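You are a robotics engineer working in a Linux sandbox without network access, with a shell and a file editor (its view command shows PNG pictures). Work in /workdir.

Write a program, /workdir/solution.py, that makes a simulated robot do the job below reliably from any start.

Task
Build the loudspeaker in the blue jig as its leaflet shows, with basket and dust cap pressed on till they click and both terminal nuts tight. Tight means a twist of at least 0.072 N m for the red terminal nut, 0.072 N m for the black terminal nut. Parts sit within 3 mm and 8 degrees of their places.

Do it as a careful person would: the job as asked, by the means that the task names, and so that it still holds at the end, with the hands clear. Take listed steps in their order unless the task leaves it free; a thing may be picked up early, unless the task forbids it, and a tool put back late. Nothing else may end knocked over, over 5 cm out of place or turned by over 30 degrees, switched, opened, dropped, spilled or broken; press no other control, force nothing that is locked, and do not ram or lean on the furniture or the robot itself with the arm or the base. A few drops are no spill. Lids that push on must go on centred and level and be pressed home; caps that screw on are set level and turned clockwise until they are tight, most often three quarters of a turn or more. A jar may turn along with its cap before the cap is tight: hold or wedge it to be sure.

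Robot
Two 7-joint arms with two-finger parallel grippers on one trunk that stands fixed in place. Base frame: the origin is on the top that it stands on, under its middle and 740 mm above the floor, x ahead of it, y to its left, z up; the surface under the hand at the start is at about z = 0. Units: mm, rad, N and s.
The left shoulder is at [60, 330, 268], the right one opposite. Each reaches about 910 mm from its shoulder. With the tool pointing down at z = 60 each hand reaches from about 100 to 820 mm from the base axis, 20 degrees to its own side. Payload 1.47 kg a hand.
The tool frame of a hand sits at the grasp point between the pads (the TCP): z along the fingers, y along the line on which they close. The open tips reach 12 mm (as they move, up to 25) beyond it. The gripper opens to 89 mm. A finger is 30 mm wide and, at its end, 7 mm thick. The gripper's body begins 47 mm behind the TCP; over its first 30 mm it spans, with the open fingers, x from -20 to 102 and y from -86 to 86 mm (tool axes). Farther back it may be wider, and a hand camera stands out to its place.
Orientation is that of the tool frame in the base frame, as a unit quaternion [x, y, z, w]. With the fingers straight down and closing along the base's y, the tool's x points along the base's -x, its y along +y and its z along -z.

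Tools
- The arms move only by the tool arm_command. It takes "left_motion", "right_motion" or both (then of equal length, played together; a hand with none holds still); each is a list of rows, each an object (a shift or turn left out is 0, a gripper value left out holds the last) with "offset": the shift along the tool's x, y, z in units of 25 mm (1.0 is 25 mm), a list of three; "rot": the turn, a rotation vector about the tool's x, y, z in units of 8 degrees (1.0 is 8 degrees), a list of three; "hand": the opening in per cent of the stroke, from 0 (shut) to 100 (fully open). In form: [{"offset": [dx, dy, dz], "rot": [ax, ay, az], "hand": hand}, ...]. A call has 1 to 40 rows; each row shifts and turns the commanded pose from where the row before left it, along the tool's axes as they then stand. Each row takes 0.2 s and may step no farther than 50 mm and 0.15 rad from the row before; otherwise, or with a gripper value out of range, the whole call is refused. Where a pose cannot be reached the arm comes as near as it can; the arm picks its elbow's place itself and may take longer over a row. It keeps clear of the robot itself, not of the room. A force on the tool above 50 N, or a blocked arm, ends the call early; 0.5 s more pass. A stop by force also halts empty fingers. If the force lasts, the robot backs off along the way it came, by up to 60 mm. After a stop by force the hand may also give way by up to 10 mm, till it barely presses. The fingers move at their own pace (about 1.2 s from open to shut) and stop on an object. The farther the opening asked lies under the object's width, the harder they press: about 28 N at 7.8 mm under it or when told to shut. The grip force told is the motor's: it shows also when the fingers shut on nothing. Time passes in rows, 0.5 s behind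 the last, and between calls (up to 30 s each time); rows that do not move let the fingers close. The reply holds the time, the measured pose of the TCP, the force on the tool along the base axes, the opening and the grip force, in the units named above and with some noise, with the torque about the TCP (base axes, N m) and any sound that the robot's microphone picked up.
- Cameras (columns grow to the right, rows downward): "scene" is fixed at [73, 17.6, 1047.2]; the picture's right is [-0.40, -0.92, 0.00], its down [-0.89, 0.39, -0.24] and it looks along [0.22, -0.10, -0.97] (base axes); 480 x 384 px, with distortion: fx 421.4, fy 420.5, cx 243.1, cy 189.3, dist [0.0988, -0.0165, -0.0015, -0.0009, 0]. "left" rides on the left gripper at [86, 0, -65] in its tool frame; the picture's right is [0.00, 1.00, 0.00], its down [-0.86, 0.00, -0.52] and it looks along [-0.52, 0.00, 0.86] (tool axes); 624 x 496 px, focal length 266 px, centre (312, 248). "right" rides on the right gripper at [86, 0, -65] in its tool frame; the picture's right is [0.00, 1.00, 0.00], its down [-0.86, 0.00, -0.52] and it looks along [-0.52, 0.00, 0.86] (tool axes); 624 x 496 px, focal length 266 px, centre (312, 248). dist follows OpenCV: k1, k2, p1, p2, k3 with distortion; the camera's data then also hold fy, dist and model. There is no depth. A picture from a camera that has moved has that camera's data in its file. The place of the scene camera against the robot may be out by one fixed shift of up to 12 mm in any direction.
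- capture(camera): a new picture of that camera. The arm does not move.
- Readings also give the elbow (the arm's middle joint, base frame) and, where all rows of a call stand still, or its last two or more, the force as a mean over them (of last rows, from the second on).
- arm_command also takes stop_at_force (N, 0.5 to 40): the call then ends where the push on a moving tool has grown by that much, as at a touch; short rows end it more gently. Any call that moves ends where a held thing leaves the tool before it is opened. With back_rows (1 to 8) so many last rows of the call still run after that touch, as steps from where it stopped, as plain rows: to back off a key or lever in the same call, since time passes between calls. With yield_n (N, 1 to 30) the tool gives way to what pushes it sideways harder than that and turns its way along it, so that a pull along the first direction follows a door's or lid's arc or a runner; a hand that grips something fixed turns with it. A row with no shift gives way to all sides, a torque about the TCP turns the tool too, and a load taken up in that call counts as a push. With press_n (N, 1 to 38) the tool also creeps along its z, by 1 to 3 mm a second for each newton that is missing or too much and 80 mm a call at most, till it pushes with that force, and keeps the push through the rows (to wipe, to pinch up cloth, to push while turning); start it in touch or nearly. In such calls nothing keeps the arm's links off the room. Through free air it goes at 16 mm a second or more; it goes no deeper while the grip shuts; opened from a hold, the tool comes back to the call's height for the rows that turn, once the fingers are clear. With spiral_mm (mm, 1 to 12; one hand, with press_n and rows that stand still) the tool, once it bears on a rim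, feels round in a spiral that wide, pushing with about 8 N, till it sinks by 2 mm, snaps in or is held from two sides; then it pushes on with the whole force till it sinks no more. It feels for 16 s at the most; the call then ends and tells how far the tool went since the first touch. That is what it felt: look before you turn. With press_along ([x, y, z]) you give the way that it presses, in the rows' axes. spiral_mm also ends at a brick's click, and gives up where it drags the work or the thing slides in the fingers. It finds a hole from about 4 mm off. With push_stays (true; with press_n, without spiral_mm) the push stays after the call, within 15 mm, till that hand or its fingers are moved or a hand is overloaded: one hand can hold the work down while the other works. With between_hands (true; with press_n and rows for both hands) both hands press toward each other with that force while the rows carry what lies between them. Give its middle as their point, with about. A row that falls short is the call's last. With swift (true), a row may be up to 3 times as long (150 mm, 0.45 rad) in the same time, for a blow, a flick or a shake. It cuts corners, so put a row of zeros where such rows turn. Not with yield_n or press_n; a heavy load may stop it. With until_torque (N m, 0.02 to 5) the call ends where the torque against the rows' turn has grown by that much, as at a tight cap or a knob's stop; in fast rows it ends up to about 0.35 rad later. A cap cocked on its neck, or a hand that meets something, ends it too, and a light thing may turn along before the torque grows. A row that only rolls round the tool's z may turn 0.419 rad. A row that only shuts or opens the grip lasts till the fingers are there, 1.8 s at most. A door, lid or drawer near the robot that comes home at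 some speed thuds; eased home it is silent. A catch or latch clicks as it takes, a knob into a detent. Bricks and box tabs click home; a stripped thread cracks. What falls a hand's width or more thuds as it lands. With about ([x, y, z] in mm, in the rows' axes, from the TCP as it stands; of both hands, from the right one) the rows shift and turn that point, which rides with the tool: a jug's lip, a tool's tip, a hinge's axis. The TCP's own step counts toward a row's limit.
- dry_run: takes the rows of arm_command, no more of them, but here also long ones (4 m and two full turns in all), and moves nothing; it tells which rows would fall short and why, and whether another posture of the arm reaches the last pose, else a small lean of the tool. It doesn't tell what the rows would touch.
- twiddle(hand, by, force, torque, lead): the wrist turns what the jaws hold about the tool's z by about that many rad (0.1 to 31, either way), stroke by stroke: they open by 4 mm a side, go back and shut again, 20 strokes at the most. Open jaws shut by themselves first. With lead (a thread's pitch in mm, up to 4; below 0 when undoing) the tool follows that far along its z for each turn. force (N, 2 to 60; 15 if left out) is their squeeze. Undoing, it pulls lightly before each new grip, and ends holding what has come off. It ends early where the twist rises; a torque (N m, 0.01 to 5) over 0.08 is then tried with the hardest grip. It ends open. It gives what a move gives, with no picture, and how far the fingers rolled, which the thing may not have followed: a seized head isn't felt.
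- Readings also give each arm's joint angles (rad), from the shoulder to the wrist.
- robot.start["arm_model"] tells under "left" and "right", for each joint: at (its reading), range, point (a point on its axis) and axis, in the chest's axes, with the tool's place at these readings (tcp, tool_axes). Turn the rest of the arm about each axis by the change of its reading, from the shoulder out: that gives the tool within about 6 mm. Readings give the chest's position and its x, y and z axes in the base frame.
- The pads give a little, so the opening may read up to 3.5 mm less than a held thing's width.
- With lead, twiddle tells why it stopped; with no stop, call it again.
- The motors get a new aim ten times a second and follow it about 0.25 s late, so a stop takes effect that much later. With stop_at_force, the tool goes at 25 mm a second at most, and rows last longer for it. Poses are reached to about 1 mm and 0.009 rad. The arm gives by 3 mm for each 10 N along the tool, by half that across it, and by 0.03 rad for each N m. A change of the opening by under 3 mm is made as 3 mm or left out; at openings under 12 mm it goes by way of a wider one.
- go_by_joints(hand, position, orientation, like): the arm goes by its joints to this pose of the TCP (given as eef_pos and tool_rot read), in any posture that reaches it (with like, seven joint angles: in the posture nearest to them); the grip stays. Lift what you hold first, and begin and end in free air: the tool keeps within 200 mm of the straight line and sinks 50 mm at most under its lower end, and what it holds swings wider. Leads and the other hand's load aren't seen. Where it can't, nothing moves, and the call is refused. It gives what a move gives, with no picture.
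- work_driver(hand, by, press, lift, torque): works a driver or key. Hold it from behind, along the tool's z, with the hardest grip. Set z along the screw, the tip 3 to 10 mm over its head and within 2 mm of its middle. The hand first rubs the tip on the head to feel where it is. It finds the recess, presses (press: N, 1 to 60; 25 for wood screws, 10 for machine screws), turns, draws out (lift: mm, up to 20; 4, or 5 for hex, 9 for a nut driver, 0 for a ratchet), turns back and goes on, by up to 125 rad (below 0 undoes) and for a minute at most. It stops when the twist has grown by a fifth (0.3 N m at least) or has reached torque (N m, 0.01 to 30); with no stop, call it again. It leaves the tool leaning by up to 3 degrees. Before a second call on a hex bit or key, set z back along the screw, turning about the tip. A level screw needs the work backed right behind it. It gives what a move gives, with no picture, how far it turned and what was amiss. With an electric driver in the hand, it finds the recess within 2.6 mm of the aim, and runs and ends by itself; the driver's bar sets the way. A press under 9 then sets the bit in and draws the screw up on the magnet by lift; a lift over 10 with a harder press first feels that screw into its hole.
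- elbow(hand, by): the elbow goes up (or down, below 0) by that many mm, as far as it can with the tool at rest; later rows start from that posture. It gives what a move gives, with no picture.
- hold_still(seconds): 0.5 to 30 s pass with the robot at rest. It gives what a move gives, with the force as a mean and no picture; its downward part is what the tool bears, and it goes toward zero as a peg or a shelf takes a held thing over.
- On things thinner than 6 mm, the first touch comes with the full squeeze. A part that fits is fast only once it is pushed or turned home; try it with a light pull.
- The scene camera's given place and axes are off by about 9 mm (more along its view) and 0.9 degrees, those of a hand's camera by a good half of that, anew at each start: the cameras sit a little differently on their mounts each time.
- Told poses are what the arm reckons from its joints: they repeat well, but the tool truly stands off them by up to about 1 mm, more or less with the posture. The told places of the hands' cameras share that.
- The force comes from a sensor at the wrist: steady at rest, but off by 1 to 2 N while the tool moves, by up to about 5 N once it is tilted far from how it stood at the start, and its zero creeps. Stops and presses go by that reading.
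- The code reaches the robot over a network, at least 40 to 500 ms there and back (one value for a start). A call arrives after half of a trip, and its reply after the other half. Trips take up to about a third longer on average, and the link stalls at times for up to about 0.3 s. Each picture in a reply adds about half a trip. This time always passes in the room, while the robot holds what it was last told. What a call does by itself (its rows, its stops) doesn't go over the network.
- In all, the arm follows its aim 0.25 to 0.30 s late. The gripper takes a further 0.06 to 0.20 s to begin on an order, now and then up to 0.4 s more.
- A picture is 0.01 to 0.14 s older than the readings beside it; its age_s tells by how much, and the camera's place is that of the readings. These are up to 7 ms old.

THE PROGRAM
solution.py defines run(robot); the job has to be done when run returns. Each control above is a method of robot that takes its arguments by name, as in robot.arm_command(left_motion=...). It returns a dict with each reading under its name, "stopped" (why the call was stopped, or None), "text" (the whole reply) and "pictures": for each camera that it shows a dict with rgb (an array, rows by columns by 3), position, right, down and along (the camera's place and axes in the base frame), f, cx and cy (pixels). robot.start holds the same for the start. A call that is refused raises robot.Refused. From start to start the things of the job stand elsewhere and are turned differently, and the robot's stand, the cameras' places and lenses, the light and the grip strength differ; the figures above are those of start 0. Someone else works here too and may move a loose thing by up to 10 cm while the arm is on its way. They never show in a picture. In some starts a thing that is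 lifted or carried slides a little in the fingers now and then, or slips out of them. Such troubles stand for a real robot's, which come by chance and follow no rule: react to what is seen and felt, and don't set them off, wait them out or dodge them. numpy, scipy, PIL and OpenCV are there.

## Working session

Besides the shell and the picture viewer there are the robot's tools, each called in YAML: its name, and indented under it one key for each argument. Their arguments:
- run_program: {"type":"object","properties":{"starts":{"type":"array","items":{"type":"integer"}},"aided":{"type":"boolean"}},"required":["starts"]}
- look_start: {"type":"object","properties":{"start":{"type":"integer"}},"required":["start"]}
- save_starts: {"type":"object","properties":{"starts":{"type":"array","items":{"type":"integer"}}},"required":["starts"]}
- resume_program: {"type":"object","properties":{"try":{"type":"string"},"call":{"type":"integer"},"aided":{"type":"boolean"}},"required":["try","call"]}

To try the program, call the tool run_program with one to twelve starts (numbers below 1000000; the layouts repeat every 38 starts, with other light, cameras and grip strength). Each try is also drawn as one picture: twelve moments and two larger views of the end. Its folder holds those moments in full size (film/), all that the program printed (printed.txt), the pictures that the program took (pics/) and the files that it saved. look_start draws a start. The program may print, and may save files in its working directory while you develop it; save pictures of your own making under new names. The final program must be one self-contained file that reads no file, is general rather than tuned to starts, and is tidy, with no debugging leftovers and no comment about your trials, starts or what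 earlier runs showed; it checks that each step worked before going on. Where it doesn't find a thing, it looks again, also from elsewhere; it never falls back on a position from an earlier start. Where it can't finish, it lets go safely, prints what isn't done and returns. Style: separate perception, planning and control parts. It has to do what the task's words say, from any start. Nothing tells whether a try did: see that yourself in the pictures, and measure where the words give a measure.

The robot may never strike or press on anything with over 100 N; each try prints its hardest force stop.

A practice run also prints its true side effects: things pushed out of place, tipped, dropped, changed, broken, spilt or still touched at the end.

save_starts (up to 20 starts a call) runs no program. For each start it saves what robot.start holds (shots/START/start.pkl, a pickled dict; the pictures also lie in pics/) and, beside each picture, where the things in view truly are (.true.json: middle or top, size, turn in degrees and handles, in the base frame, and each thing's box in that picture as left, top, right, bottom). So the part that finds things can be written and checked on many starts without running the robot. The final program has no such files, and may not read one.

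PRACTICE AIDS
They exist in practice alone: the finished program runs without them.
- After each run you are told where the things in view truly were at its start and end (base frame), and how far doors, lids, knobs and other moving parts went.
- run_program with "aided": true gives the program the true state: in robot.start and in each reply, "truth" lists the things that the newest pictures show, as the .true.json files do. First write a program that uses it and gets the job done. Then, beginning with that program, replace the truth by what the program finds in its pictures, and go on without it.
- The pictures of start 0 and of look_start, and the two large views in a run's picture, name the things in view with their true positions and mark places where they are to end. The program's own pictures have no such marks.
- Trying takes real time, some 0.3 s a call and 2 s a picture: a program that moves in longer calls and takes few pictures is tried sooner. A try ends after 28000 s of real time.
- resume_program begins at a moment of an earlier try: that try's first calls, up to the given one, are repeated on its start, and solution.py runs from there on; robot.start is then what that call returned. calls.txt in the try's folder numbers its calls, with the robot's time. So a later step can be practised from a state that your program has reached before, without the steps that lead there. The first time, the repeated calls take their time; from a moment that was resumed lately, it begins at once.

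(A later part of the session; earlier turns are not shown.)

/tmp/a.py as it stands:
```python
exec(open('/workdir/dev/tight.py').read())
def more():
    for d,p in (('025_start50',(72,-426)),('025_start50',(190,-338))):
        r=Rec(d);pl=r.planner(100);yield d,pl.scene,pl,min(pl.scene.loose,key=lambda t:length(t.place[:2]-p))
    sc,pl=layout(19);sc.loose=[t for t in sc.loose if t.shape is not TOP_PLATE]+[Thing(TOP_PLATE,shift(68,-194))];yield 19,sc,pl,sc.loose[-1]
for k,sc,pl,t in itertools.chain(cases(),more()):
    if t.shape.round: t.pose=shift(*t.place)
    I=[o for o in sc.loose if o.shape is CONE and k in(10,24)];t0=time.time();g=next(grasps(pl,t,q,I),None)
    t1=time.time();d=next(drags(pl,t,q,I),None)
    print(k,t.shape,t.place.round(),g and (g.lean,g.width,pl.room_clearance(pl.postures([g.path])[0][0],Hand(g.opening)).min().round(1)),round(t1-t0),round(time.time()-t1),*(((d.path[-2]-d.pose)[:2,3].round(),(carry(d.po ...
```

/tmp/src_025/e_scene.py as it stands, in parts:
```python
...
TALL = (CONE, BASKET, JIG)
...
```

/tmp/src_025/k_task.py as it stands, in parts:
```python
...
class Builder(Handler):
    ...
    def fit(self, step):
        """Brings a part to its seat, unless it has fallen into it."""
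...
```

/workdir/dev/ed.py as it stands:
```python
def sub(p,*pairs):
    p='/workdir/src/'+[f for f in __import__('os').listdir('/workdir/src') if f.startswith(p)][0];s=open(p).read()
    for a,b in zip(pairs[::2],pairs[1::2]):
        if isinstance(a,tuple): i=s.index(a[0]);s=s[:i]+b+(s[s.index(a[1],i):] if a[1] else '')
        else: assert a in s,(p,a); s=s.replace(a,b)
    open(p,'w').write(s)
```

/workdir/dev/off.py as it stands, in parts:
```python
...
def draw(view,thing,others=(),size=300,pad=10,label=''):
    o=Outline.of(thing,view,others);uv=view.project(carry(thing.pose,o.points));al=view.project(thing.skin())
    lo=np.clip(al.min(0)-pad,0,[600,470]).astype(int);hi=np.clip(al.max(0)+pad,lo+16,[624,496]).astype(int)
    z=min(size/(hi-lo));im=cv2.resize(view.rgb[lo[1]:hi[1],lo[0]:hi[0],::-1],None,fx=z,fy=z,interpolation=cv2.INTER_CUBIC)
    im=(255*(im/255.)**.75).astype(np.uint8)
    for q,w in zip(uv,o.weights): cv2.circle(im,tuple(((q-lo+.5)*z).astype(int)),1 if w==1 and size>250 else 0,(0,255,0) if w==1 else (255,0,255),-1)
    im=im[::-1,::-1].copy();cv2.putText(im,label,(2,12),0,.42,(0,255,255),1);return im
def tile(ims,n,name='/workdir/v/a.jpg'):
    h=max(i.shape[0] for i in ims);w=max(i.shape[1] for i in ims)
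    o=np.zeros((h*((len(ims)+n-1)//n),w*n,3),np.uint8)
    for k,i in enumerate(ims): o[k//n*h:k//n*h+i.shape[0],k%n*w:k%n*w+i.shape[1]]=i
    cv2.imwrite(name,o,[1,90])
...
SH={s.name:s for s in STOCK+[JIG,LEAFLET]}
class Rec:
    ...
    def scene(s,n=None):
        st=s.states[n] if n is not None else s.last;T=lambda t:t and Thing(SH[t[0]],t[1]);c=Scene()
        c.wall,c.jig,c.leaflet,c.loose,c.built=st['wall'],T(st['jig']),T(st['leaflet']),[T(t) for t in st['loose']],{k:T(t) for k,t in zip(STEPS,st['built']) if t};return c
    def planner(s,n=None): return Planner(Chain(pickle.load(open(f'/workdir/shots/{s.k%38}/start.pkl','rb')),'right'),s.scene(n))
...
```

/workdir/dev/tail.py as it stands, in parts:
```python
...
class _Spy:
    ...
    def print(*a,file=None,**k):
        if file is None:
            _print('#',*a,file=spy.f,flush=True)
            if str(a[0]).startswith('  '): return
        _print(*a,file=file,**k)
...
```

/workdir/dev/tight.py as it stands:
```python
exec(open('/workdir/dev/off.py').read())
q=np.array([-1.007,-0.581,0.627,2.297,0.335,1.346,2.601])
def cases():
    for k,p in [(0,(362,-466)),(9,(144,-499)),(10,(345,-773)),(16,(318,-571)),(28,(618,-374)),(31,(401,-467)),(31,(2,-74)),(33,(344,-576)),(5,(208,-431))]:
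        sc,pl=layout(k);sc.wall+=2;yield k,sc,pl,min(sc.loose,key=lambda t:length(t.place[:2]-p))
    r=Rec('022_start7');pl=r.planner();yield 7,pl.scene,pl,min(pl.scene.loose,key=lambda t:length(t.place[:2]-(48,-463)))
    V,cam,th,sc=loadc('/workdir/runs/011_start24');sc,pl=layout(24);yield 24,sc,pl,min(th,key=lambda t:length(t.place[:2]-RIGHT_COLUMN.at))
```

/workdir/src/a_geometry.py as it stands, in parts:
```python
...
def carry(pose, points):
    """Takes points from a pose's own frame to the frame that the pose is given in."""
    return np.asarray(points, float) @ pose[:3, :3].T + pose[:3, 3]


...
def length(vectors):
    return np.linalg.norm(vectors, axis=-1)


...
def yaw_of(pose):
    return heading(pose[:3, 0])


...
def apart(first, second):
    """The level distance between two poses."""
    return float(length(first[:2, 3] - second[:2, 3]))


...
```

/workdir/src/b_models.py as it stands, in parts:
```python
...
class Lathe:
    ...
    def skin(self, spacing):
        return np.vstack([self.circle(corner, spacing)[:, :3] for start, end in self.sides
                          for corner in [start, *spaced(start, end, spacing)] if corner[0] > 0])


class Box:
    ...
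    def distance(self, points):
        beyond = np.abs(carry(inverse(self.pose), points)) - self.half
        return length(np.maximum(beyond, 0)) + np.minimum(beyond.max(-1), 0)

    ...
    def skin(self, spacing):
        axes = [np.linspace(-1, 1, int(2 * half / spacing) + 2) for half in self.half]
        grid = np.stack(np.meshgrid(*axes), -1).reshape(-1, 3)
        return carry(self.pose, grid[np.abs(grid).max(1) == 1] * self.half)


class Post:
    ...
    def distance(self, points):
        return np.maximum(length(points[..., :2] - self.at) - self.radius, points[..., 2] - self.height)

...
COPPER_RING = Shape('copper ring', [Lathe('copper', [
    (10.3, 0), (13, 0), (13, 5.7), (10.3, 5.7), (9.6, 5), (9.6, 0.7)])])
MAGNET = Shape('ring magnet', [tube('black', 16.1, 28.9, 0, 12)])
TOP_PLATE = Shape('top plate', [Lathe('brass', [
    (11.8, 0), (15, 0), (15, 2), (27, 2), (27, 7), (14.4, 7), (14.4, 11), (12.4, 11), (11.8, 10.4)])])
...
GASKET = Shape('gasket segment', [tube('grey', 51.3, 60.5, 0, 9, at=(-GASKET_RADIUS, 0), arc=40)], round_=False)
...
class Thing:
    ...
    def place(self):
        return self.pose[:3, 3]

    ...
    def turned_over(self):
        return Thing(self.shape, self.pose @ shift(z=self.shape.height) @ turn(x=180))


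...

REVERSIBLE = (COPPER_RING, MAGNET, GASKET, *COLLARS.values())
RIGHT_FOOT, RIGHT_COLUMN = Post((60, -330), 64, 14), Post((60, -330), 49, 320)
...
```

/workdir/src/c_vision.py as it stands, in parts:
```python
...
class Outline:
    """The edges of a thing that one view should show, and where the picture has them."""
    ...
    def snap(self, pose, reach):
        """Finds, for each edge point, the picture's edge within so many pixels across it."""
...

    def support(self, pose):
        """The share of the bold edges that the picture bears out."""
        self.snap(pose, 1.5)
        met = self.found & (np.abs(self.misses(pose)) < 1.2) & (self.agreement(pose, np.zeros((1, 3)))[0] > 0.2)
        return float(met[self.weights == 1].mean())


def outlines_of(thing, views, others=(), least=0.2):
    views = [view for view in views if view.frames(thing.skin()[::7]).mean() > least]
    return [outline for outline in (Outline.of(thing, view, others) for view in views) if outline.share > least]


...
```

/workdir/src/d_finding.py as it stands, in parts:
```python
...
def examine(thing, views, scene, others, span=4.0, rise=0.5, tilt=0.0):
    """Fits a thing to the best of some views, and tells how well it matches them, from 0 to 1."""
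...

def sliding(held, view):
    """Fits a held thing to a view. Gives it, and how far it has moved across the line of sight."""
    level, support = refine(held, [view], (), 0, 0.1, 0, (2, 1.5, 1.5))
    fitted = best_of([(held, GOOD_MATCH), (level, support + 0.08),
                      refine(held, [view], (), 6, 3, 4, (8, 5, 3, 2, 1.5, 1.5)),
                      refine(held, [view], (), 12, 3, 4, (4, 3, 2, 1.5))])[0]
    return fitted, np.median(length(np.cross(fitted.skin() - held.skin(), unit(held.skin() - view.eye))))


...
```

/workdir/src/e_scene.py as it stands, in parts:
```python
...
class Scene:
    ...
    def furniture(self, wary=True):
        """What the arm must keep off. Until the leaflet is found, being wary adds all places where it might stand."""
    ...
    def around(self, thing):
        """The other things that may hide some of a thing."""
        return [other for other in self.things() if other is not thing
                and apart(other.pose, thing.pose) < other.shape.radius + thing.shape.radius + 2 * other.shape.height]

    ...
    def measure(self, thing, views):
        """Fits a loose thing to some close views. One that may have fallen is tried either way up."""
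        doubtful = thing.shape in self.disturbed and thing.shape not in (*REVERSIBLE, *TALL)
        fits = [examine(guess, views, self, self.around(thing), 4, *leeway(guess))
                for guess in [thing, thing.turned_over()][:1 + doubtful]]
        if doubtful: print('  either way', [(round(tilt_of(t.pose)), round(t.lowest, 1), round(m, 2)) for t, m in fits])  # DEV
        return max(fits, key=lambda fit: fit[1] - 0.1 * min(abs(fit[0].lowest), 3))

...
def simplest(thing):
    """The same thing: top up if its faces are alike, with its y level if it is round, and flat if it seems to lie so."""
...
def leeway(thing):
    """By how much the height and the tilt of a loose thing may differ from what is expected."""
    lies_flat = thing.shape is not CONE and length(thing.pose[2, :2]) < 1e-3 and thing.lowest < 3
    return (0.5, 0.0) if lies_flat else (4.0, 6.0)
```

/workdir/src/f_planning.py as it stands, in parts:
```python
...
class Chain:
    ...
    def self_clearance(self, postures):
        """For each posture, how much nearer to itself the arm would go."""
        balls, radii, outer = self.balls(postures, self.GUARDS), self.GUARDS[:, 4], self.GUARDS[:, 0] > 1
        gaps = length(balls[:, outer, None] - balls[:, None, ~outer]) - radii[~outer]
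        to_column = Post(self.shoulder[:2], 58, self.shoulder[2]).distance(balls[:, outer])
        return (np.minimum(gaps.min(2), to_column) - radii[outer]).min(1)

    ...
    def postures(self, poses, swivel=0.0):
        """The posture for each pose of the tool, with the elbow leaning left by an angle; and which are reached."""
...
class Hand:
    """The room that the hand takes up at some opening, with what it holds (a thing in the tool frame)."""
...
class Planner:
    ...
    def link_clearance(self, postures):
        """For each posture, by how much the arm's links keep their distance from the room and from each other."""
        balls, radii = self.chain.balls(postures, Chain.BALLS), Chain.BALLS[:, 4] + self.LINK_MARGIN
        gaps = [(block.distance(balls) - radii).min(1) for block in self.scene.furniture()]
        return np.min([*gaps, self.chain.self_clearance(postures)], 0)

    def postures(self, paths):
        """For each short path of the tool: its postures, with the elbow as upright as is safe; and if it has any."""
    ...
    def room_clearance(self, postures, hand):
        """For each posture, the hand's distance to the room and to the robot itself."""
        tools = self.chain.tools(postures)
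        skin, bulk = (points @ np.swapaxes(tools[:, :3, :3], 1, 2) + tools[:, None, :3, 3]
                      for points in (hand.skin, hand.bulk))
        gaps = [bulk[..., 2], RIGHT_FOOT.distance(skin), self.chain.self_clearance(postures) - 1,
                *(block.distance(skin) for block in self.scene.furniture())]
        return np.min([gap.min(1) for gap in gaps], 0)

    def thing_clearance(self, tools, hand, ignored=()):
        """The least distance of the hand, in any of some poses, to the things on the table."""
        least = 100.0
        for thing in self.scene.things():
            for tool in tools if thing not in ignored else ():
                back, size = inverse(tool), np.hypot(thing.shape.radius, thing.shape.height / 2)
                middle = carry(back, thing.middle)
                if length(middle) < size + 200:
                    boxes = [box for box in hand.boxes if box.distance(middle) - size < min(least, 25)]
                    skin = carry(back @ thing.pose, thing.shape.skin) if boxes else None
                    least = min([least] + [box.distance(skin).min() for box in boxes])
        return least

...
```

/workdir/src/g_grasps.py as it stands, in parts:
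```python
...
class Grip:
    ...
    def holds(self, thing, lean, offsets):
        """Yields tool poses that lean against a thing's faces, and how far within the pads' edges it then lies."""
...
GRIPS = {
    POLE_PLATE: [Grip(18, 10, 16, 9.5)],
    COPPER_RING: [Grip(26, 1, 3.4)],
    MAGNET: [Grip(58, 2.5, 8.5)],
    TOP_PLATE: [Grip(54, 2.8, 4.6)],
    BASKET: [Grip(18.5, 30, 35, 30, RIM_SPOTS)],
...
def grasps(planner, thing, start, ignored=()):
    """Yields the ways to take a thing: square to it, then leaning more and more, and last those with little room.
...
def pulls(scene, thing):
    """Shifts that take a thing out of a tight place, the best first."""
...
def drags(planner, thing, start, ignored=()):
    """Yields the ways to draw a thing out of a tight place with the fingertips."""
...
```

```bash
cd /workdir && cat > /tmp/e.py <<'E'
exec(open('/workdir/dev/ed.py').read())
sub('f_',('        gaps = [bulk[..., 2]','    def thing_clearance'),'''        gaps = [bulk[..., 2], *(block.distance(skin) for block in [*self.scene.furniture(), RIGHT_FOOT, RIGHT_COLUMN])]
        return np.min([self.chain.self_clearance(postures) - 1, *(gap.min(1) for gap in gaps)], 0)

''')
E
python /tmp/e.py; python /tmp/a.py & cat > /tmp/b.py <<'E'
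exec(open('/workdir/dev/off.py').read())
out={}
for d in sorted(glob.glob('runs/02[25]_*')):
    r=Rec(d[5:]);sc=r.scene()
    for tag,name,pose,vs,m,o in r.notes:
        if tag!='locate' or SH[name] in (*REVERSIBLE,*TALL): continue
        V=r.V(vs);t=simplest(Thing(SH[name],pose));O=[Thing(SH[a],b) for a,b in o]
        if t.pose[2,2]<0: t=t.turned_over()
        f=[examine(g,V,sc,O,4,*leeway(g)) for g in (t,t.turned_over())]
        out.setdefault(name,[]).append([f[0][0].lowest,f[0][1],f[1][0].lowest,f[1][1]]);r.c={}
for k,v in out.items():
    v=np.array(v);d=(v[:,1]-.1*np.minimum(abs(v[:,0]),3))-(v[:,3]-.1*np.minimum(abs(v[:,2]),3));print(k,len(v),np.median(v,0),v.std(0),np.sort(d)[:6],v[d.argmin()])
E
python /tmp/b.py; wait
```

```text
pole plate 21 [ 0.06  0.97 -0.13  0.46] [1.84 0.03 1.78 0.13] [0.03 0.11 0.44 0.44 0.45 0.46] [ 6.09  0.86 -7.62  0.83]
top plate 17 [ 0.21  0.95 -0.83  0.96] [0.22 0.02 0.32 0.02] [-0.08 -0.04 -0.02  0.01  0.01  0.02] [ 0.81  0.93 -0.11  0.94]
red nut 17 [-0.05  0.99  1.05  0.94] [0.56 0.03 0.56 0.08] [-0.11  0.04  0.06  0.08  0.1   0.11] [-1.65  1.   -0.47  0.99]
black nut 9 [0.25 0.96 1.18 0.88] [0.25 0.14 0.28 0.14] [0.07 0.09 0.1  0.11 0.13 0.14] [0.05 0.52 0.39 0.49]
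spider 6 [-0.46  0.96 -0.25  0.58] [0.24 0.03 0.18 0.06] [0.26 0.31 0.32 0.38 0.38 0.46] [-0.48  0.93 -0.4   0.66]
dust cap 5 [ 0.54  0.98 -0.44  0.6 ] [0.19 0.01 0.08 0.05] [0.25 0.28 0.34 0.38 0.41] [ 0.84  0.98 -0.44  0.7 ]
0 gasket segment [ 362. -466.    0.] None 2 30
9 gasket segment [ 144. -499.    0.] None 2 3 [74. 42.] [-27.  12.  13.] [-0.48 -0.28 -0.83] -1.4 15.7
10 black collar [ 345. -773.    0.] (29, 15, np.float64(1.1)) 3 6
16 red collar [ 318. -571.    0.] (42, 15, np.float64(4.7)) 2 5
28 black nut [ 618. -374.    0.] None 5 7
31 gasket segment [ 401. -467.    0.] (29, 10.5, np.float64(1.8)) 2 16 [-25.  43.] [27. -9. 13.] [-0.   -0.56 -0.83] -9.1 3.5
31 black nut [  2. -74.   0.] (20, 20.5, np.float64(1.4)) 4 1 [-74. -43.] [27. 16. 13.] [ 0.63  0.37 -0.68] -9.6 -0.4
33 gasket segment [ 344. -576.    0.] (50, 77.8, np.float64(7.4)) 1 3 [-108.   62.] [48. -4. 16.] [-0.   -0.73 -0.68] -9.1 2.1
5 gasket segment [ 208. -431.    0.] (50, 10.5, np.float64(6.4)) 1 4 [74. 42.] [-20. -12.   9.] [-0.48 -0.28 -0.83] 4.9 18.5
7 gasket segment [  51. -458.   -2.] (29, 10.5, np.float64(13.1)) 2 19 [-25. -43.] [-8. 27. 10.] [ 0.73  0.   -0.68] -9.8 1.5
24 gasket segment [  56. -250.    0.] (34, 10.5, np.float64(5.4)) 1 30 [125.   0.] [-49.  24.   9.] [-0.28 -0.48 -0.83] -14.5 8.7
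025_start50 gasket segment [  72. -426.   -0.] None 2 28
025_start50 gasket segment [ 190. -338.   -0.] (16, 10.5, np.float64(4.4)) 0 3 [85.  0.] [-13.  18.   9.] [-0.48 -0.28 -0.83] -0.3 18.8
19 top plate [  68. -194.    0.] (25, 54, np.float64(21.7)) 1 2 [43. 74.] [-22. -39.  12.] [-0.37 -0.63 -0.68] -0.8 5.4
```

```bash
cd /workdir && grep -B1 '#   drag' runs/025_start50/log.txt | grep -v '^#' | sed 's/.*->//' | cut -c1-150; cat > /tmp/e.py <<'E'
exec(open('/workdir/dev/ed.py').read())
sub('c_',('    def support(','        self.snap(pose, 1.5)'),'''    def support(self, pose, weight=1.0):
        """The share of the bold edges, or of those with another weight, that the picture bears out."""
''','return float(met[self.weights == 1].mean())','return met[self.weights == weight].sum() / max((self.weights == weight).sum(), 1)')
sub('d_','def sliding(','''def plausibility(thing, match, views, others):
    """Weighs a match by the thing's creases and by its height over the table, which tell its two faces apart."""
    creases = [outline.support(thing.pose, Outline.CREASE_WEIGHT) for outline in outlines_of(thing, views, others)]
    return match + sum(creases) / max(len(creases), 1) - 0.1 * abs(min(thing.lowest, 3))


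def sliding(''')
sub('e_','fit[1] - 0.1 * min(abs(fit[0].lowest), 3)','plausibility(*fit, views, self.around(thing))')
E
python /tmp/e.py; cat > /tmp/b.py <<'E'
exec(open('/workdir/dev/off.py').read())
out={}
for d in sorted(glob.glob('runs/02[25]_*')):
    r=Rec(d[5:]);sc=r.scene()
    for tag,name,pose,vs,m,o in r.notes:
        if tag!='locate' or SH[name] in (*REVERSIBLE,*TALL): continue
        V=r.V(vs);t=simplest(Thing(SH[name],pose));O=[Thing(SH[a],b) for a,b in o]
        if t.pose[2,2]<0: t=t.turned_over()
        f=[plausibility(*examine(g,V,sc,O,4,*leeway(g)),V,O) for g in (t,t.turned_over())]
        out.setdefault(name,[]).append(f[0]-f[1]);r.c={}
for k,v in out.items(): print(k,np.sort(v))
E
python /tmp/b.py
```

```text
 1302.8 [50.8, -453.6, 32.4] [-0.3, -2.4, -1.8] [0.25, 0.18, -0.3] 0.0 22.9 [-1.285, -0.232, 0.62, 3.077, -0.456, 0.963, 2.824] ["right joints allow a
 1304.3 [64.1, -453.5, 32.5] [-0.3, -2.2, -2.0] [0.22, 0.2, -0.28] 0.0 23.1 [-1.267, -0.192, 0.637, 3.039, -0.438, 0.983, 2.852] ["right joints allow 
--
 1453.1 [63.8, -454.3, 31.4] [-0.5, -2.2, -2.1] [0.22, 0.21, -0.28] 0.0 16.8 [-1.393, -0.206, 0.771, 3.04, -0.407, 0.965, 2.817] ["right joints allow 
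 1454.9 [84.8, -453.8, 32.5] [-0.4, -2.2, -2.2] [0.23, 0.22, -0.28] 0.0 17.5 [-1.374, -0.148, 0.798, 2.981, -0.394, 1.004, 2.862] ["right joints allow
pole plate [0.34 0.66 0.68 0.73 0.76 0.77 0.77 0.82 0.84 0.85 0.86 0.92 0.97 0.98 1.02 1.04 1.07 1.1  1.12 1.14 1.16]
top plate [-0.08 -0.07 -0.06 -0.05 -0.04 -0.03 -0.01 -0.    0.    0.02  0.04  0.04  0.05  0.07  0.08  0.09  0.1 ]
red nut [-0.29  0.53  0.53  0.57  0.61  0.62  0.63  0.67  0.67  0.69  0.7   0.7   0.76  0.79  0.81  0.81  0.9 ]
black nut [0.25 0.56 0.58 0.58 0.6  0.63 0.65 0.66 0.74]
spider [0.21 0.23 0.23 0.57 0.61 0.63]
dust cap [-0.09  0.08  0.09  0.14  0.28]
```

```bash
cd /workdir && cat > /tmp/b.py <<'E'
exec(open('/workdir/dev/off.py').read())
ims=[]
for d in ('025_start51','025_start57'):
    r=Rec(d)
    for tag,name,pose,vs,m,o in [n for n in r.notes if n[1]=='top plate' and n[0] in('locate','load')][:2]: ims+=[draw(r.v(i),Thing(SH[name],pose),[],400,5,f'{i} {tag}') for i in vs]
tile(ims,3)
E
python /tmp/b.py
```

```text
(no output)
```

View /workdir/v/a.jpg

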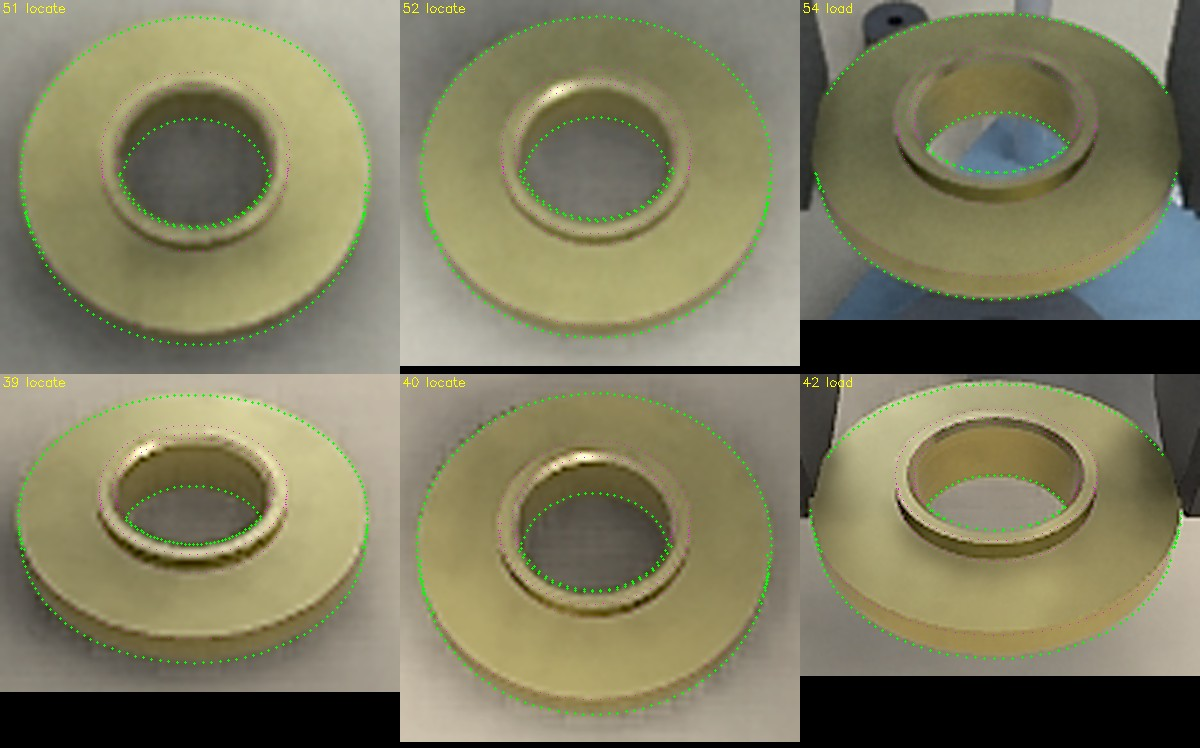

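```bash
cd /workdir && cat > /tmp/e.py <<'E'
exec(open('/workdir/dev/ed.py').read())
sub('d_','return match + sum(creases) / max(len(creases), 1) - 0.1','return 2 * match + 0.6 * sum(creases) / max(len(creases), 1) - 0.1')
sub('b_','REVERSIBLE = (COPPER_RING, MAGNET, GASKET','REVERSIBLE = (COPPER_RING, MAGNET, TOP_PLATE, GASKET')
E
python /tmp/e.py; cat > /tmp/b.py <<'E'
exec(open('/workdir/dev/tight.py').read())
C={}
for k,sc,pl,t in cases(): C.setdefault(k,(sc,pl,t))
r=Rec('025_start50');pl=r.planner(100);C[50]=pl.scene,pl,min(pl.scene.loose,key=lambda t:length(t.place[:2]-(72,-426)))
Q=np.array([[-1.285,-0.232,0.62,3.077,-0.456,0.963,2.824],[-1.393,-0.206,0.771,3.04,-0.407,0.965,2.817]]);print(pl.chain.self_clearance(Q),pl.link_clearance(Q),pl.scene.wall)
for k in (0,28,50):
    sc,pl,t=C[k];I=[o for o in sc.loose if o.shape in GRIPS];print(k,t.place.round(),round(yaw_of(t.pose)),(t.skin()[:,1].min()-sc.wall).round(1),[(o.shape,*o.place[:2].round().astype(int).tolist()) for o in sc.loose if 0<apart(o.pose,t.pose)<160],sc.leaflet.place.round())
    g=next(grasps(pl,t,q,I),None);d=next(drags(pl,t,q,I),None);print(' ',g and g.lean,d and (d.path[-2]-d.pose)[:2,3].round(),np.array(pulls(sc,t))[:,:2].round().astype(int).tolist())
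    # brute force: best hand clearance from furniture alone
    best=[]
    for grip in GRIPS[t.shape]:
        h=Hand(grip.width+5)
        for lean in range(0,60,6):
            for pose,w in grip.holds(t,lean,(14,11,6,0,-6,-11)):
                s=carry(pose,h.skin);best.append((min(b.distance(s).min() for b in sc.furniture()+[RIGHT_COLUMN]),lean,grip.width,pose))
    best=[b for b in best if b[0]>-6];best.sort(key=lambda b:-b[0]);print('  hand-only',len(best),[(round(b[0]),b[1],b[2]) for b in best[:3]])
    if best:
        P=np.array([b[3] for b in best])
        for sw in (-20,0,15,30,45,60):
            Q,ok=pl.chain.postures(P,sw);lc=np.where(ok,pl.link_clearance(Q),-99);i=lc.argmax();print('   ',sw,ok.sum(),lc[i].round(),round(best[i][0]),best[i][1],Q[i])
E
python /tmp/b.py
```

```text
[-6.85 -1.14] [-6.85 -1.14] -544.5
0 [ 362. -466.    0.] 97 7.4 [(cone, 349, -366), (gasket segment, 227, -423), (cone stand, 490, -380)] [ 542. -135.    0.]
  None [74. 42.] [[43, 74], [-42, 74], [0, 50], [25, 43], [-25, 43], [74, 42], [43, 25], [-43, 25], [0, 85], [63, 108], [0, 125], [-62, 108]]
  hand-only 3 [(-5, 36, 77.8), (-5, 54, 77.8), (-5, 54, 77.8)]
    -20 3 -68.0 -5 54 [-1.01  0.41  1.03  2.71 -1.62  1.27  2.87]
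    0 3 27.0 -5 54 [ 0.04  0.21  0.    2.71 -1.49  0.94  2.87]
    15 3 95.0 -5 54 [ 0.96  0.34 -0.9   2.72 -1.36  0.7   2.83]
    30 3 98.0 -5 54 [ 1.28  0.57 -1.2   2.74 -1.16  0.46  2.72]
    45 3 93.0 -5 54 [ 1.46  0.83 -1.27  2.81 -0.69  0.23 -0.76]
    60 0 -99.0 -5 36 [ 1.2   0.95 -1.44  2.82 -1.29 -0.33 -0.44]
28 [ 618. -374.    0.] -171 108.9 [(gasket segment, 614, -462)] [ 542. -135.    0.]
  None None [[25, -43], [-25, -43], [0, -50], [-74, -43], [-43, -25], [43, -25], [74, -43], [-108, -63], [-125, 0], [50, 0], [-50, 0], [-85, 0]]
  hand-only 68 [(4, 18, 20.5), (3, 18, 20.5), (3, 24, 20.5)]
    -20 68 -79.0 -4 42 [-0.73  0.59  0.67  2.09  1.96  0.09 -2.61]
    0 68 1.0 -5 30 [-0.06  0.46 -0.    2.16  1.34  0.24 -1.76]
    15 68 20.0 -6 6 [ 0.32  0.6  -0.48  1.92  0.56  0.7   1.68]
    30 68 24.0 -6 6 [ 0.61  0.75 -0.83  1.89  0.88  0.84  1.5 ]
    45 68 24.0 -6 6 [ 0.78  0.93 -1.08  1.87  1.12  1.02  1.39]
    60 68 24.0 -6 6 [ 0.88  1.14 -1.27  1.85  1.31  1.21  1.32]
50 [  72. -426.   -0.] 134 84.4 [(gasket segment, 213, -467), (gasket segment, 190, -338)] [ 554. -143.    0.]
  None None [[74, -43], [125, 0], [0, -50], [25, -43], [-74, -43], [-25, -43], [-108, -63], [43, -25], [-125, 0], [85, 0], [-43, -74], [43, -74]]
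  hand-only 114 [(12, 54, 10.5), (12, 54, 10.5), (11, 18, 77.8)]
    -20 25 -13.0 3 36 [ 0.35 -0.48 -0.82  3.1  -0.72  1.15  0.04]
    0 21 -9.0 3 36 [-0.31 -0.38  0.    3.13 -0.36  0.99 -0.23]
    15 23 -14.0 4 42 [-1.01 -0.34  0.89  3.07 -0.04  0.97 -0.41]
    30 30 -18.0 12 54 [ 1.39  0.54 -1.31  2.89  0.26  1.08 -0.61]
    45 32 -18.0 12 54 [ 1.5   0.83 -1.29  2.87  0.54  1.2  -0.86]
    60 36 -16.0 8 48 [-1.45 -1.09  1.78  2.92  0.8   1.34  2.06]
```

```bash
cd /workdir; ls; wc -l src/*; cat mk.sh; cat src/a_geometry.py src/b_models.py
```

```text
__pycache__
dev
lg
mk.sh
pics
pr
runs
shots
solution.py
src
start0
v
   115 src/a_geometry.py
   291 src/b_models.py
   252 src/c_vision.py
   244 src/d_finding.py
   133 src/e_scene.py
   256 src/f_planning.py
   296 src/g_grasps.py
   128 src/h_arm.py
   122 src/i_looking.py
   213 src/j_handling.py
   236 src/k_task.py
  2286 total
#!/bin/sh
cd /workdir; cat src/*.py dev/tail.py "$@" > solution.py; python -m py_compile solution.py
"""Builds the loudspeaker in the blue jig, in the order of its leaflet.

The file has five parts: geometry, models of the things, perception, planning and control.
Lengths are in mm, forces in N, and angles in degrees except for joints. A pose is a 4 x 4 matrix.
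"""
import contextlib
import itertools
import re
from collections import Counter
from dataclasses import dataclass, field

import cv2
import numpy as np
from scipy import ndimage
from scipy.optimize import least_squares
from scipy.sparse.csgraph import dijkstra
from scipy.spatial import cKDTree
from scipy.spatial.transform import Rotation

# ======================================================================================
# Geometry
# ======================================================================================

UP = np.array([0.0, 0.0, 1.0])


def shift(x=0.0, y=0.0, z=0.0):
    pose = np.eye(4)
    pose[:3, 3] = x, y, z
    return pose


def turn(x=0.0, y=0.0, z=0.0):
    """The pose that turns by a rotation vector."""
    pose = np.eye(4)
    pose[:3, :3] = cv2.Rodrigues(np.radians([x, y, z]).astype(float))[0]
    return pose


def flat(x, y, z=0.0, yaw=0.0):
    return shift(x, y, z) @ turn(z=yaw)


def inverse(pose):
    result = np.eye(4)
    result[:3, :3] = pose[:3, :3].T
    result[:3, 3] = -pose[:3, :3].T @ pose[:3, 3]
    return result


def carry(pose, points):
    """Takes points from a pose's own frame to the frame that the pose is given in."""
    return np.asarray(points, float) @ pose[:3, :3].T + pose[:3, 3]


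def nudged(pose, step):
    """Shifts a pose by step[:3] and turns it about its own origin by step[3:], in the outer axes."""
    result = turn(*step[3:]) @ pose
    result[:3, 3] = pose[:3, 3] + step[:3]
    return result


def step_between(start, end):
    """The step that nudges one pose into another."""
    rotation = Rotation.from_matrix(end[:3, :3] @ start[:3, :3].T).as_rotvec(degrees=True)
    return np.r_[end[:3, 3] - start[:3, 3], rotation]


def length(vectors):
    return np.linalg.norm(vectors, axis=-1)


def unit(vectors):
    return vectors / np.maximum(length(vectors), 1e-9)[..., None]


def wrap(degrees):
    return (degrees + 180.0) % 360.0 - 180.0


def heading(vector):
    return float(np.degrees(np.arctan2(vector[1], vector[0])))


def toward(degrees):
    """Level unit vectors with these headings."""
    angle = np.radians(degrees)
    return np.stack([np.cos(angle), np.sin(angle), np.zeros_like(angle)], -1)


def yaw_of(pose):
    return heading(pose[:3, 0])


def tilt_of(pose):
    return float(np.degrees(np.arccos(np.clip(pose[2, 2], -1, 1))))


def apart(first, second):
    """The level distance between two poses."""
    return float(length(first[:2, 3] - second[:2, 3]))


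def spaced(start, end, spacing):
    """The middles of equal pieces, none longer than the spacing, of a line or an interval."""
    start, end = np.asarray(start, float), np.asarray(end, float)
    count = max(1, int(np.ceil(np.linalg.norm(end - start) / spacing)))
    return start + np.multiply.outer((np.arange(count) + 0.5) / count, end - start)


def grid(*axes):
    """All combinations of the values along some axes, as rows."""
    return np.stack(np.meshgrid(*axes, indexing='ij'), -1).reshape(-1, len(axes)).astype(float)


# ======================================================================================
# Models of the things
# ======================================================================================


def line_edge(start, end, spacing):
    """Points along a straight edge, each with the edge's direction, as rows of six."""
    points = spaced(start, end, spacing)
    return np.c_[points, np.tile(unit(np.subtract(end, start)), (len(points), 1))]


class Lathe:
    """A solid of revolution about an upright axis. Its profile of (r, z) runs anticlockwise."""

    CELL = 0.1

    def __init__(self, paint, profile, at=(0.0, 0.0), arc=180.0):
        self.paint, self.arc, self.at = paint, arc, np.array([*at, 0.0])
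        self.profile = np.array(profile, float)
        self.sides = list(zip(self.profile, np.roll(self.profile, -1, 0)))
        cells = np.round(self.profile / self.CELL).astype(np.int32) + [0, 1]
        section = np.zeros(cells.max(0)[::-1] + 2, np.uint8)
        self.section = cv2.erode(cv2.fillPoly(section, [cells], 1), None).astype(bool)

    def contains(self, points):
        x, y, z = np.moveaxis(points - self.at, -1, 0)
        rows = np.clip(z / self.CELL + 1.5, 0, self.section.shape[0] - 1).astype(int)
        columns = np.minimum(np.sqrt(x * x + y * y) / self.CELL + 0.5, self.section.shape[1] - 1)
        inside = self.section[rows, columns.astype(int)]
        return inside if self.arc >= 180 else inside & (np.abs(y) < x * np.tan(np.radians(self.arc)))

    def point(self, corner, angle):
        return self.at + corner[0] * toward(angle) + corner[1] * UP

    def circle(self, corner, spacing):
        angles = spaced(-self.arc, self.arc, np.degrees(spacing / corner[0]))
        return np.c_[self.point(corner, angles), toward(angles + 90)]

    def edges(self, eye, spacing):
        """Its creases, and the lines where its curved sides turn away from the eye."""
        found = [self.circle(corner, spacing) for corner in self.profile if corner[0] > 0]
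        eye = eye - self.at
        for start, end in self.sides:
            out, up = end - start
            angles = [-self.arc, self.arc] if self.arc < 180 else []
            if abs(up) > 1 and start[0] + end[0] > 0:
                cosine = (start[0] + (eye[2] - start[1]) * out / up) / max(length(eye[:2]), 1e-6)
                if abs(cosine) < 1:
                    angles += [wrap(heading(eye) + side * np.degrees(np.arccos(cosine))) for side in (1, -1)]
            found += [line_edge(self.point(start, angle), self.point(end, angle), spacing)
                      for angle in angles if abs(angle) <= self.arc]
        return np.vstack(found)

    def skin(self, spacing):
        return np.vstack([self.circle(corner, spacing)[:, :3] for start, end in self.sides
                          for corner in [start, *spaced(start, end, spacing)] if corner[0] > 0])


class Box:
    """A cuboid between two corners, which are given in the frame of a pose."""

    def __init__(self, paint, low, high, pose=np.eye(4)):
        self.paint = paint
        self.half = np.abs(np.subtract(high, low)) / 2
        self.pose = pose @ shift(*np.add(low, high) / 2)

    def contains(self, points):
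        return (np.abs(carry(inverse(self.pose), points)) < self.half - 0.05).all(-1)

    def distance(self, points):
        beyond = np.abs(carry(inverse(self.pose), points)) - self.half
        return length(np.maximum(beyond, 0)) + np.minimum(beyond.max(-1), 0)

    def hides(self, eye, points, margin):
        eye, points = carry(inverse(self.pose), eye), carry(inverse(self.pose), points)
        faces = np.array([-self.half - margin, self.half + margin])[:, None]
        crossings = (faces - eye) / (points - eye + 1e-9)
        enters, leaves = crossings.min(0).max(-1), crossings.max(0).min(-1)
        return np.maximum(enters, 0) < np.minimum(leaves, 1)

    def edges(self, eye, spacing):
        corners = [np.array(signs) for signs in itertools.product((-1, 1), repeat=3)]
        return np.vstack([line_edge(*carry(self.pose, [a * self.half, b * self.half]), spacing)
                          for a, b in itertools.combinations(corners, 2) if (a != b).sum() == 1])

    def skin(self, spacing):
        axes = [np.linspace(-1, 1, int(2 * half / spacing) + 2) for half in self.half]
        grid = np.stack(np.meshgrid(*axes), -1).reshape(-1, 3)
        return carry(self.pose, grid[np.abs(grid).max(1) == 1] * self.half)


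class Post:
    """An upright cylinder that stands on the table."""

    def __init__(self, at, radius, height):
        self.at, self.radius, self.height = np.array(at, float), radius, height

    def distance(self, points):
        return np.maximum(length(points[..., :2] - self.at) - self.radius, points[..., 2] - self.height)

    def hides(self, eye, points, margin):
        rays = points - eye
        nearest = rays[:, :2] @ (self.at - eye[:2]) / (length(rays[:, :2]) ** 2 + 1e-9)
        under_top = (self.height - eye[2]) / np.minimum(rays[:, 2], -1e-9)
        return self.distance(eye + rays * np.clip(np.maximum(nearest, under_top), 0, 1)[:, None]) < margin


class Shape:
    """The union of some solids. It stands on z = 0."""

    def __init__(self, name, solids, round_=True):
        self.name, self.solids, self.round = name, solids, round_
        rough = np.vstack([solid.skin(8.0) for solid in solids])
        self.radius, self.height = length(rough[:, :2]).max(), rough[:, 2].max()
        self.spacing = max(0.8, self.radius / 22)
        skins = [solid.skin(1.5 * self.spacing) for solid in solids]
        self.skin = np.vstack(skins)
        self.skin_paints = np.repeat([solid.paint for solid in solids], [len(skin) for skin in skins])
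        self.bounds = np.array([self.skin.min(0) - 0.5, self.skin.max(0) + 0.5])

    def __repr__(self):
        return self.name

    def trace(self, eye, points):
        """For rays from the eye through the points: the paint first met ('' for none), and how far off."""
        rays = unit(points - eye)
        crossings = (self.bounds[:, None] - eye) / (rays + 1e-9)
        enters, leaves = crossings.min(0).max(-1), crossings.max(0).min(-1)
        depths = np.linspace(enters, leaves, int(np.clip((leaves - enters).max() / 0.4, 8, 110)), axis=1)
        samples = eye + rays[:, None] * depths[..., None]
        paints, nearest = np.full(len(points), '', self.skin_paints.dtype), np.full(len(points), np.inf)
        for solid in self.solids:
            depth = np.where(solid.contains(samples), depths, np.inf).min(1)
            paints[depth < nearest] = solid.paint
            nearest = np.minimum(nearest, depth)
        return paints, nearest

    def visible_edges(self, eye):
        """Edge points that the eye sees, their directions, and whether the paint changes across them."""
        edges = np.vstack([solid.edges(eye, self.spacing) for solid in self.solids])
        points, along = edges[:, :3], edges[:, 3:]
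        across = 0.45 * unit(np.cross(along, points - eye))
        (left, left_depth), (right, right_depth) = (self.trace(eye, points + side * across) for side in (1, -1))
        depth = length(points - eye)
        seen = (np.maximum(left_depth, right_depth) > depth - 0.6) & (np.minimum(left_depth, right_depth) > depth - 6)
        return points[seen], along[seen], (left != right)[seen]


def tube(paint, inner, outer, bottom, top, **where):
    return Lathe(paint, [(inner, bottom), (outer, bottom), (outer, top), (inner, top)], **where)


def pin(radius, bottom, top, point, at):
    """A steel pin with a pointed end."""
    profile = [(0, bottom), (radius, bottom), (radius, top - point), (1.5, top), (0, top)]
    return Lathe('steel', profile, at)


def collar(paint):
    return Shape(f'{paint} collar', [tube(paint, 3.0, 7.5, 0, 8)])


def nut(paint):
    profile = [(2.5, 0), (6.1, 0), (6.1, 2), (10.15, 2), (10.15, 12), (2.5, 12)]
    return Shape(f'{paint} nut', [Lathe(paint, profile)])


STUDS = {'red': (-78.0, 18.0), 'black': (-78.0, -18.0)}
GASKET_RADIUS = 55.9

POLE_PLATE = Shape('pole plate', [Lathe('steel', [
    (0, 0), (28, 0), (28, 5), (15.5, 5), (15.5, 6.7), (14.3, 8), (9, 8), (9, 21), (8, 22), (0, 22)])])
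COPPER_RING = Shape('copper ring', [Lathe('copper', [
    (10.3, 0), (13, 0), (13, 5.7), (10.3, 5.7), (9.6, 5), (9.6, 0.7)])])
MAGNET = Shape('ring magnet', [tube('black', 16.1, 28.9, 0, 12)])
TOP_PLATE = Shape('top plate', [Lathe('brass', [
    (11.8, 0), (15, 0), (15, 2), (27, 2), (27, 7), (14.4, 7), (14.4, 11), (12.4, 11), (11.8, 10.4)])])
BASKET = Shape('basket', [
    Lathe('steel', [(15, 0), (32.5, 0), (32.5, 14), (31, 14), (29.6, 12.8), (29.6, 12), (23.3, 12), (23.3, 3),
                    (15, 3)]),
    Lathe('steel', [(48, 36), (64, 36), (64, 43), (62, 43), (61, 42), (61, 40.5), (56.5, 40.5), (56.5, 39),
                    (48.5, 39)]),
    *(Box('steel', (0, -7, -1), (31, 7, 1), turn(z=yaw) @ shift(31.5, 0, 11) @ turn(y=-53))
      for yaw in range(45, 360, 90)),
    Box('wood', (-90, -29.5, 35.5), (-62, 29.5, 38.7)),
    *(pin(2.4, 38.7, 57.3, 1.5, at) for at in STUDS.values())], round_=False)
COLLARS = {paint: collar(paint) for paint in STUDS}
NUTS = {paint: nut(paint) for paint in STUDS}
SPIDER = Shape('spider', [Lathe('amber', [(11.5, 0), (28.8, 0), (28.8, 1.6), (14, 2), (14, 7.8), (11.5, 7.8)])])
CONE = Shape('cone', [
    Lathe('black', [(10.4, 24.5), (44, 44), (56, 44), (56, 45.3), (50.5, 45.3), (48.5, 48), (45.5, 48),
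                    (43, 45.3), (10.4, 26.5)]),
    tube('copper', 9.8, 11, 0, 42.5)])
DUST_CAP = Shape('dust cap', [Lathe('black', [
    (0, 0), (14.9, 0), (14.9, 6), (12.6, 9.6), (9, 12.2), (4.6, 13.6), (0, 14)])])
GASKET = Shape('gasket segment', [tube('grey', 51.3, 60.5, 0, 9, at=(-GASKET_RADIUS, 0), arc=40)], round_=False)
JIG = Shape('jig', [
    Box('blue', (-93.4, -51.4, 0), (45.7, 51.4, 6)), tube('blue', 29.3, 33.7, 6, 9),
    *(pin(4.5, 6, 76, 5, (-77, side * 35.3)) for side in (1, -1))], round_=False)
JIG_REVERSED = flat(-48, 0, 0, 180)
CONE_STAND = Shape('cone stand', [Box('wood', (-35, -35, 0), (35, 35, 8)), tube('wood', 0, 8.5, 8, 24)], round_=False)
LEAFLET = Shape('leaflet', [Box('paper', (0, -210, -2), (326, 210, 0), shift(z=1.5) @ turn(y=-54))], round_=False)


@dataclass(eq=False)
class Thing:
    shape: Shape
    pose: np.ndarray

    @property
    def place(self):
        return self.pose[:3, 3]

    @property
    def middle(self):
        return carry(self.pose, UP * self.shape.height / 2)

    @property
    def lowest(self):
        return self.skin()[:, 2].min()

    @property
    def highest(self):
        return self.skin()[:, 2].max()

    def skin(self):
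        return carry(self.pose, self.shape.skin)

    def contains(self, points):
        points = carry(inverse(self.pose), points)
        return np.any([solid.contains(points) for solid in self.shape.solids], 0)

    def may_meet(self, eye, rays):
        return length(np.cross(rays, self.middle - eye)) < np.hypot(self.shape.radius, self.shape.height / 2)

    def overlaps(self, other):
        """Whether it takes up the same room as another thing, and does not just rest on it."""
        raised = Thing(self.shape, shift(z=1.5) @ self.pose)
        near = apart(self.pose, other.pose) < self.shape.radius + other.shape.radius
        return near and max(raised.contains(other.skin()).mean(), other.contains(raised.skin()).mean()) > 0.12

    def turned_over(self):
        return Thing(self.shape, self.pose @ shift(z=self.shape.height) @ turn(x=180))


@dataclass(eq=False)
class Load(Thing):
    """A thing in the hand, with its pose in the tool frame and its width between the fingers."""
    width: float


REVERSIBLE = (COPPER_RING, MAGNET, TOP_PLATE, GASKET, *COLLARS.values())
RIGHT_FOOT, RIGHT_COLUMN = Post((60, -330), 64, 14), Post((60, -330), 49, 320)
LEFT_ARM_PARKED = [Post((60, 330), 64, 600), Box('white', (-60, 190, 470), (520, 560, 750)),
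                   Box('white', (370, 380, 380), (600, 600, 750))]
MAST = [Post((0, 0), 50, 50), Post((0, 0), 40, 95), Box('black', (-90, -28, 90), (85, 28, 130)),
        Box('black', (-32, -22, 0), (22, 22, 900), shift(-24, 0, 117) @ turn(y=-7))]
FULL_OPENING = 88.9
CAMERA_MOUNT = shift(86, 0, -65) @ turn(y=-31.15) @ turn(z=90)


def along_arc(degrees):
    """The pose that slides a gasket segment along itself."""
    return shift(-GASKET_RADIUS) @ turn(z=degrees) @ shift(GASKET_RADIUS)


def tool_pose(place, yaw, pitch=0.0):
    """Fingers down, with the camera on the side that the yaw points to. Pitch lowers that side."""
    return shift(*place) @ turn(z=yaw) @ turn(y=pitch) @ turn(x=180)


def tip_reach(opening):
    """How far the fingertips stand beyond the TCP. They swing on links of 55 mm."""
    return np.sqrt(55.0 ** 2 - (opening / 2 - 9) ** 2) - 29.9


def finger_boxes(opening):
    """Pad, rib, pivot and knuckle of each finger, in the tool frame."""
    tips = [turn(z=side) @ shift(0, opening / 2, tip_reach(opening)) for side in (0, 180)]
    corners = [((-15.5, 0, -38), (15.5, 7, 0)), ((-10, 7, -38), (10, 13, -6)),
               ((-14, 0, -55), (14, 24, -35)), ((-9, 10, -85), (9, 55 - opening / 7, -50))]
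    return [Box('black', low, high, tip) for low, high in corners for tip in tips]


def hand_boxes(opening):
    """The fingers, the gripper's body and the camera, in the tool frame."""
    return finger_boxes(opening) + [Box('white', (-34, -54, -150), (34, 54, -47)),
                                    Box('black', (-58, -18, -125), (-30, 18, -80)),
                                    Box('black', (-14, -14, -30), (14, 14, 0), CAMERA_MOUNT)]
```

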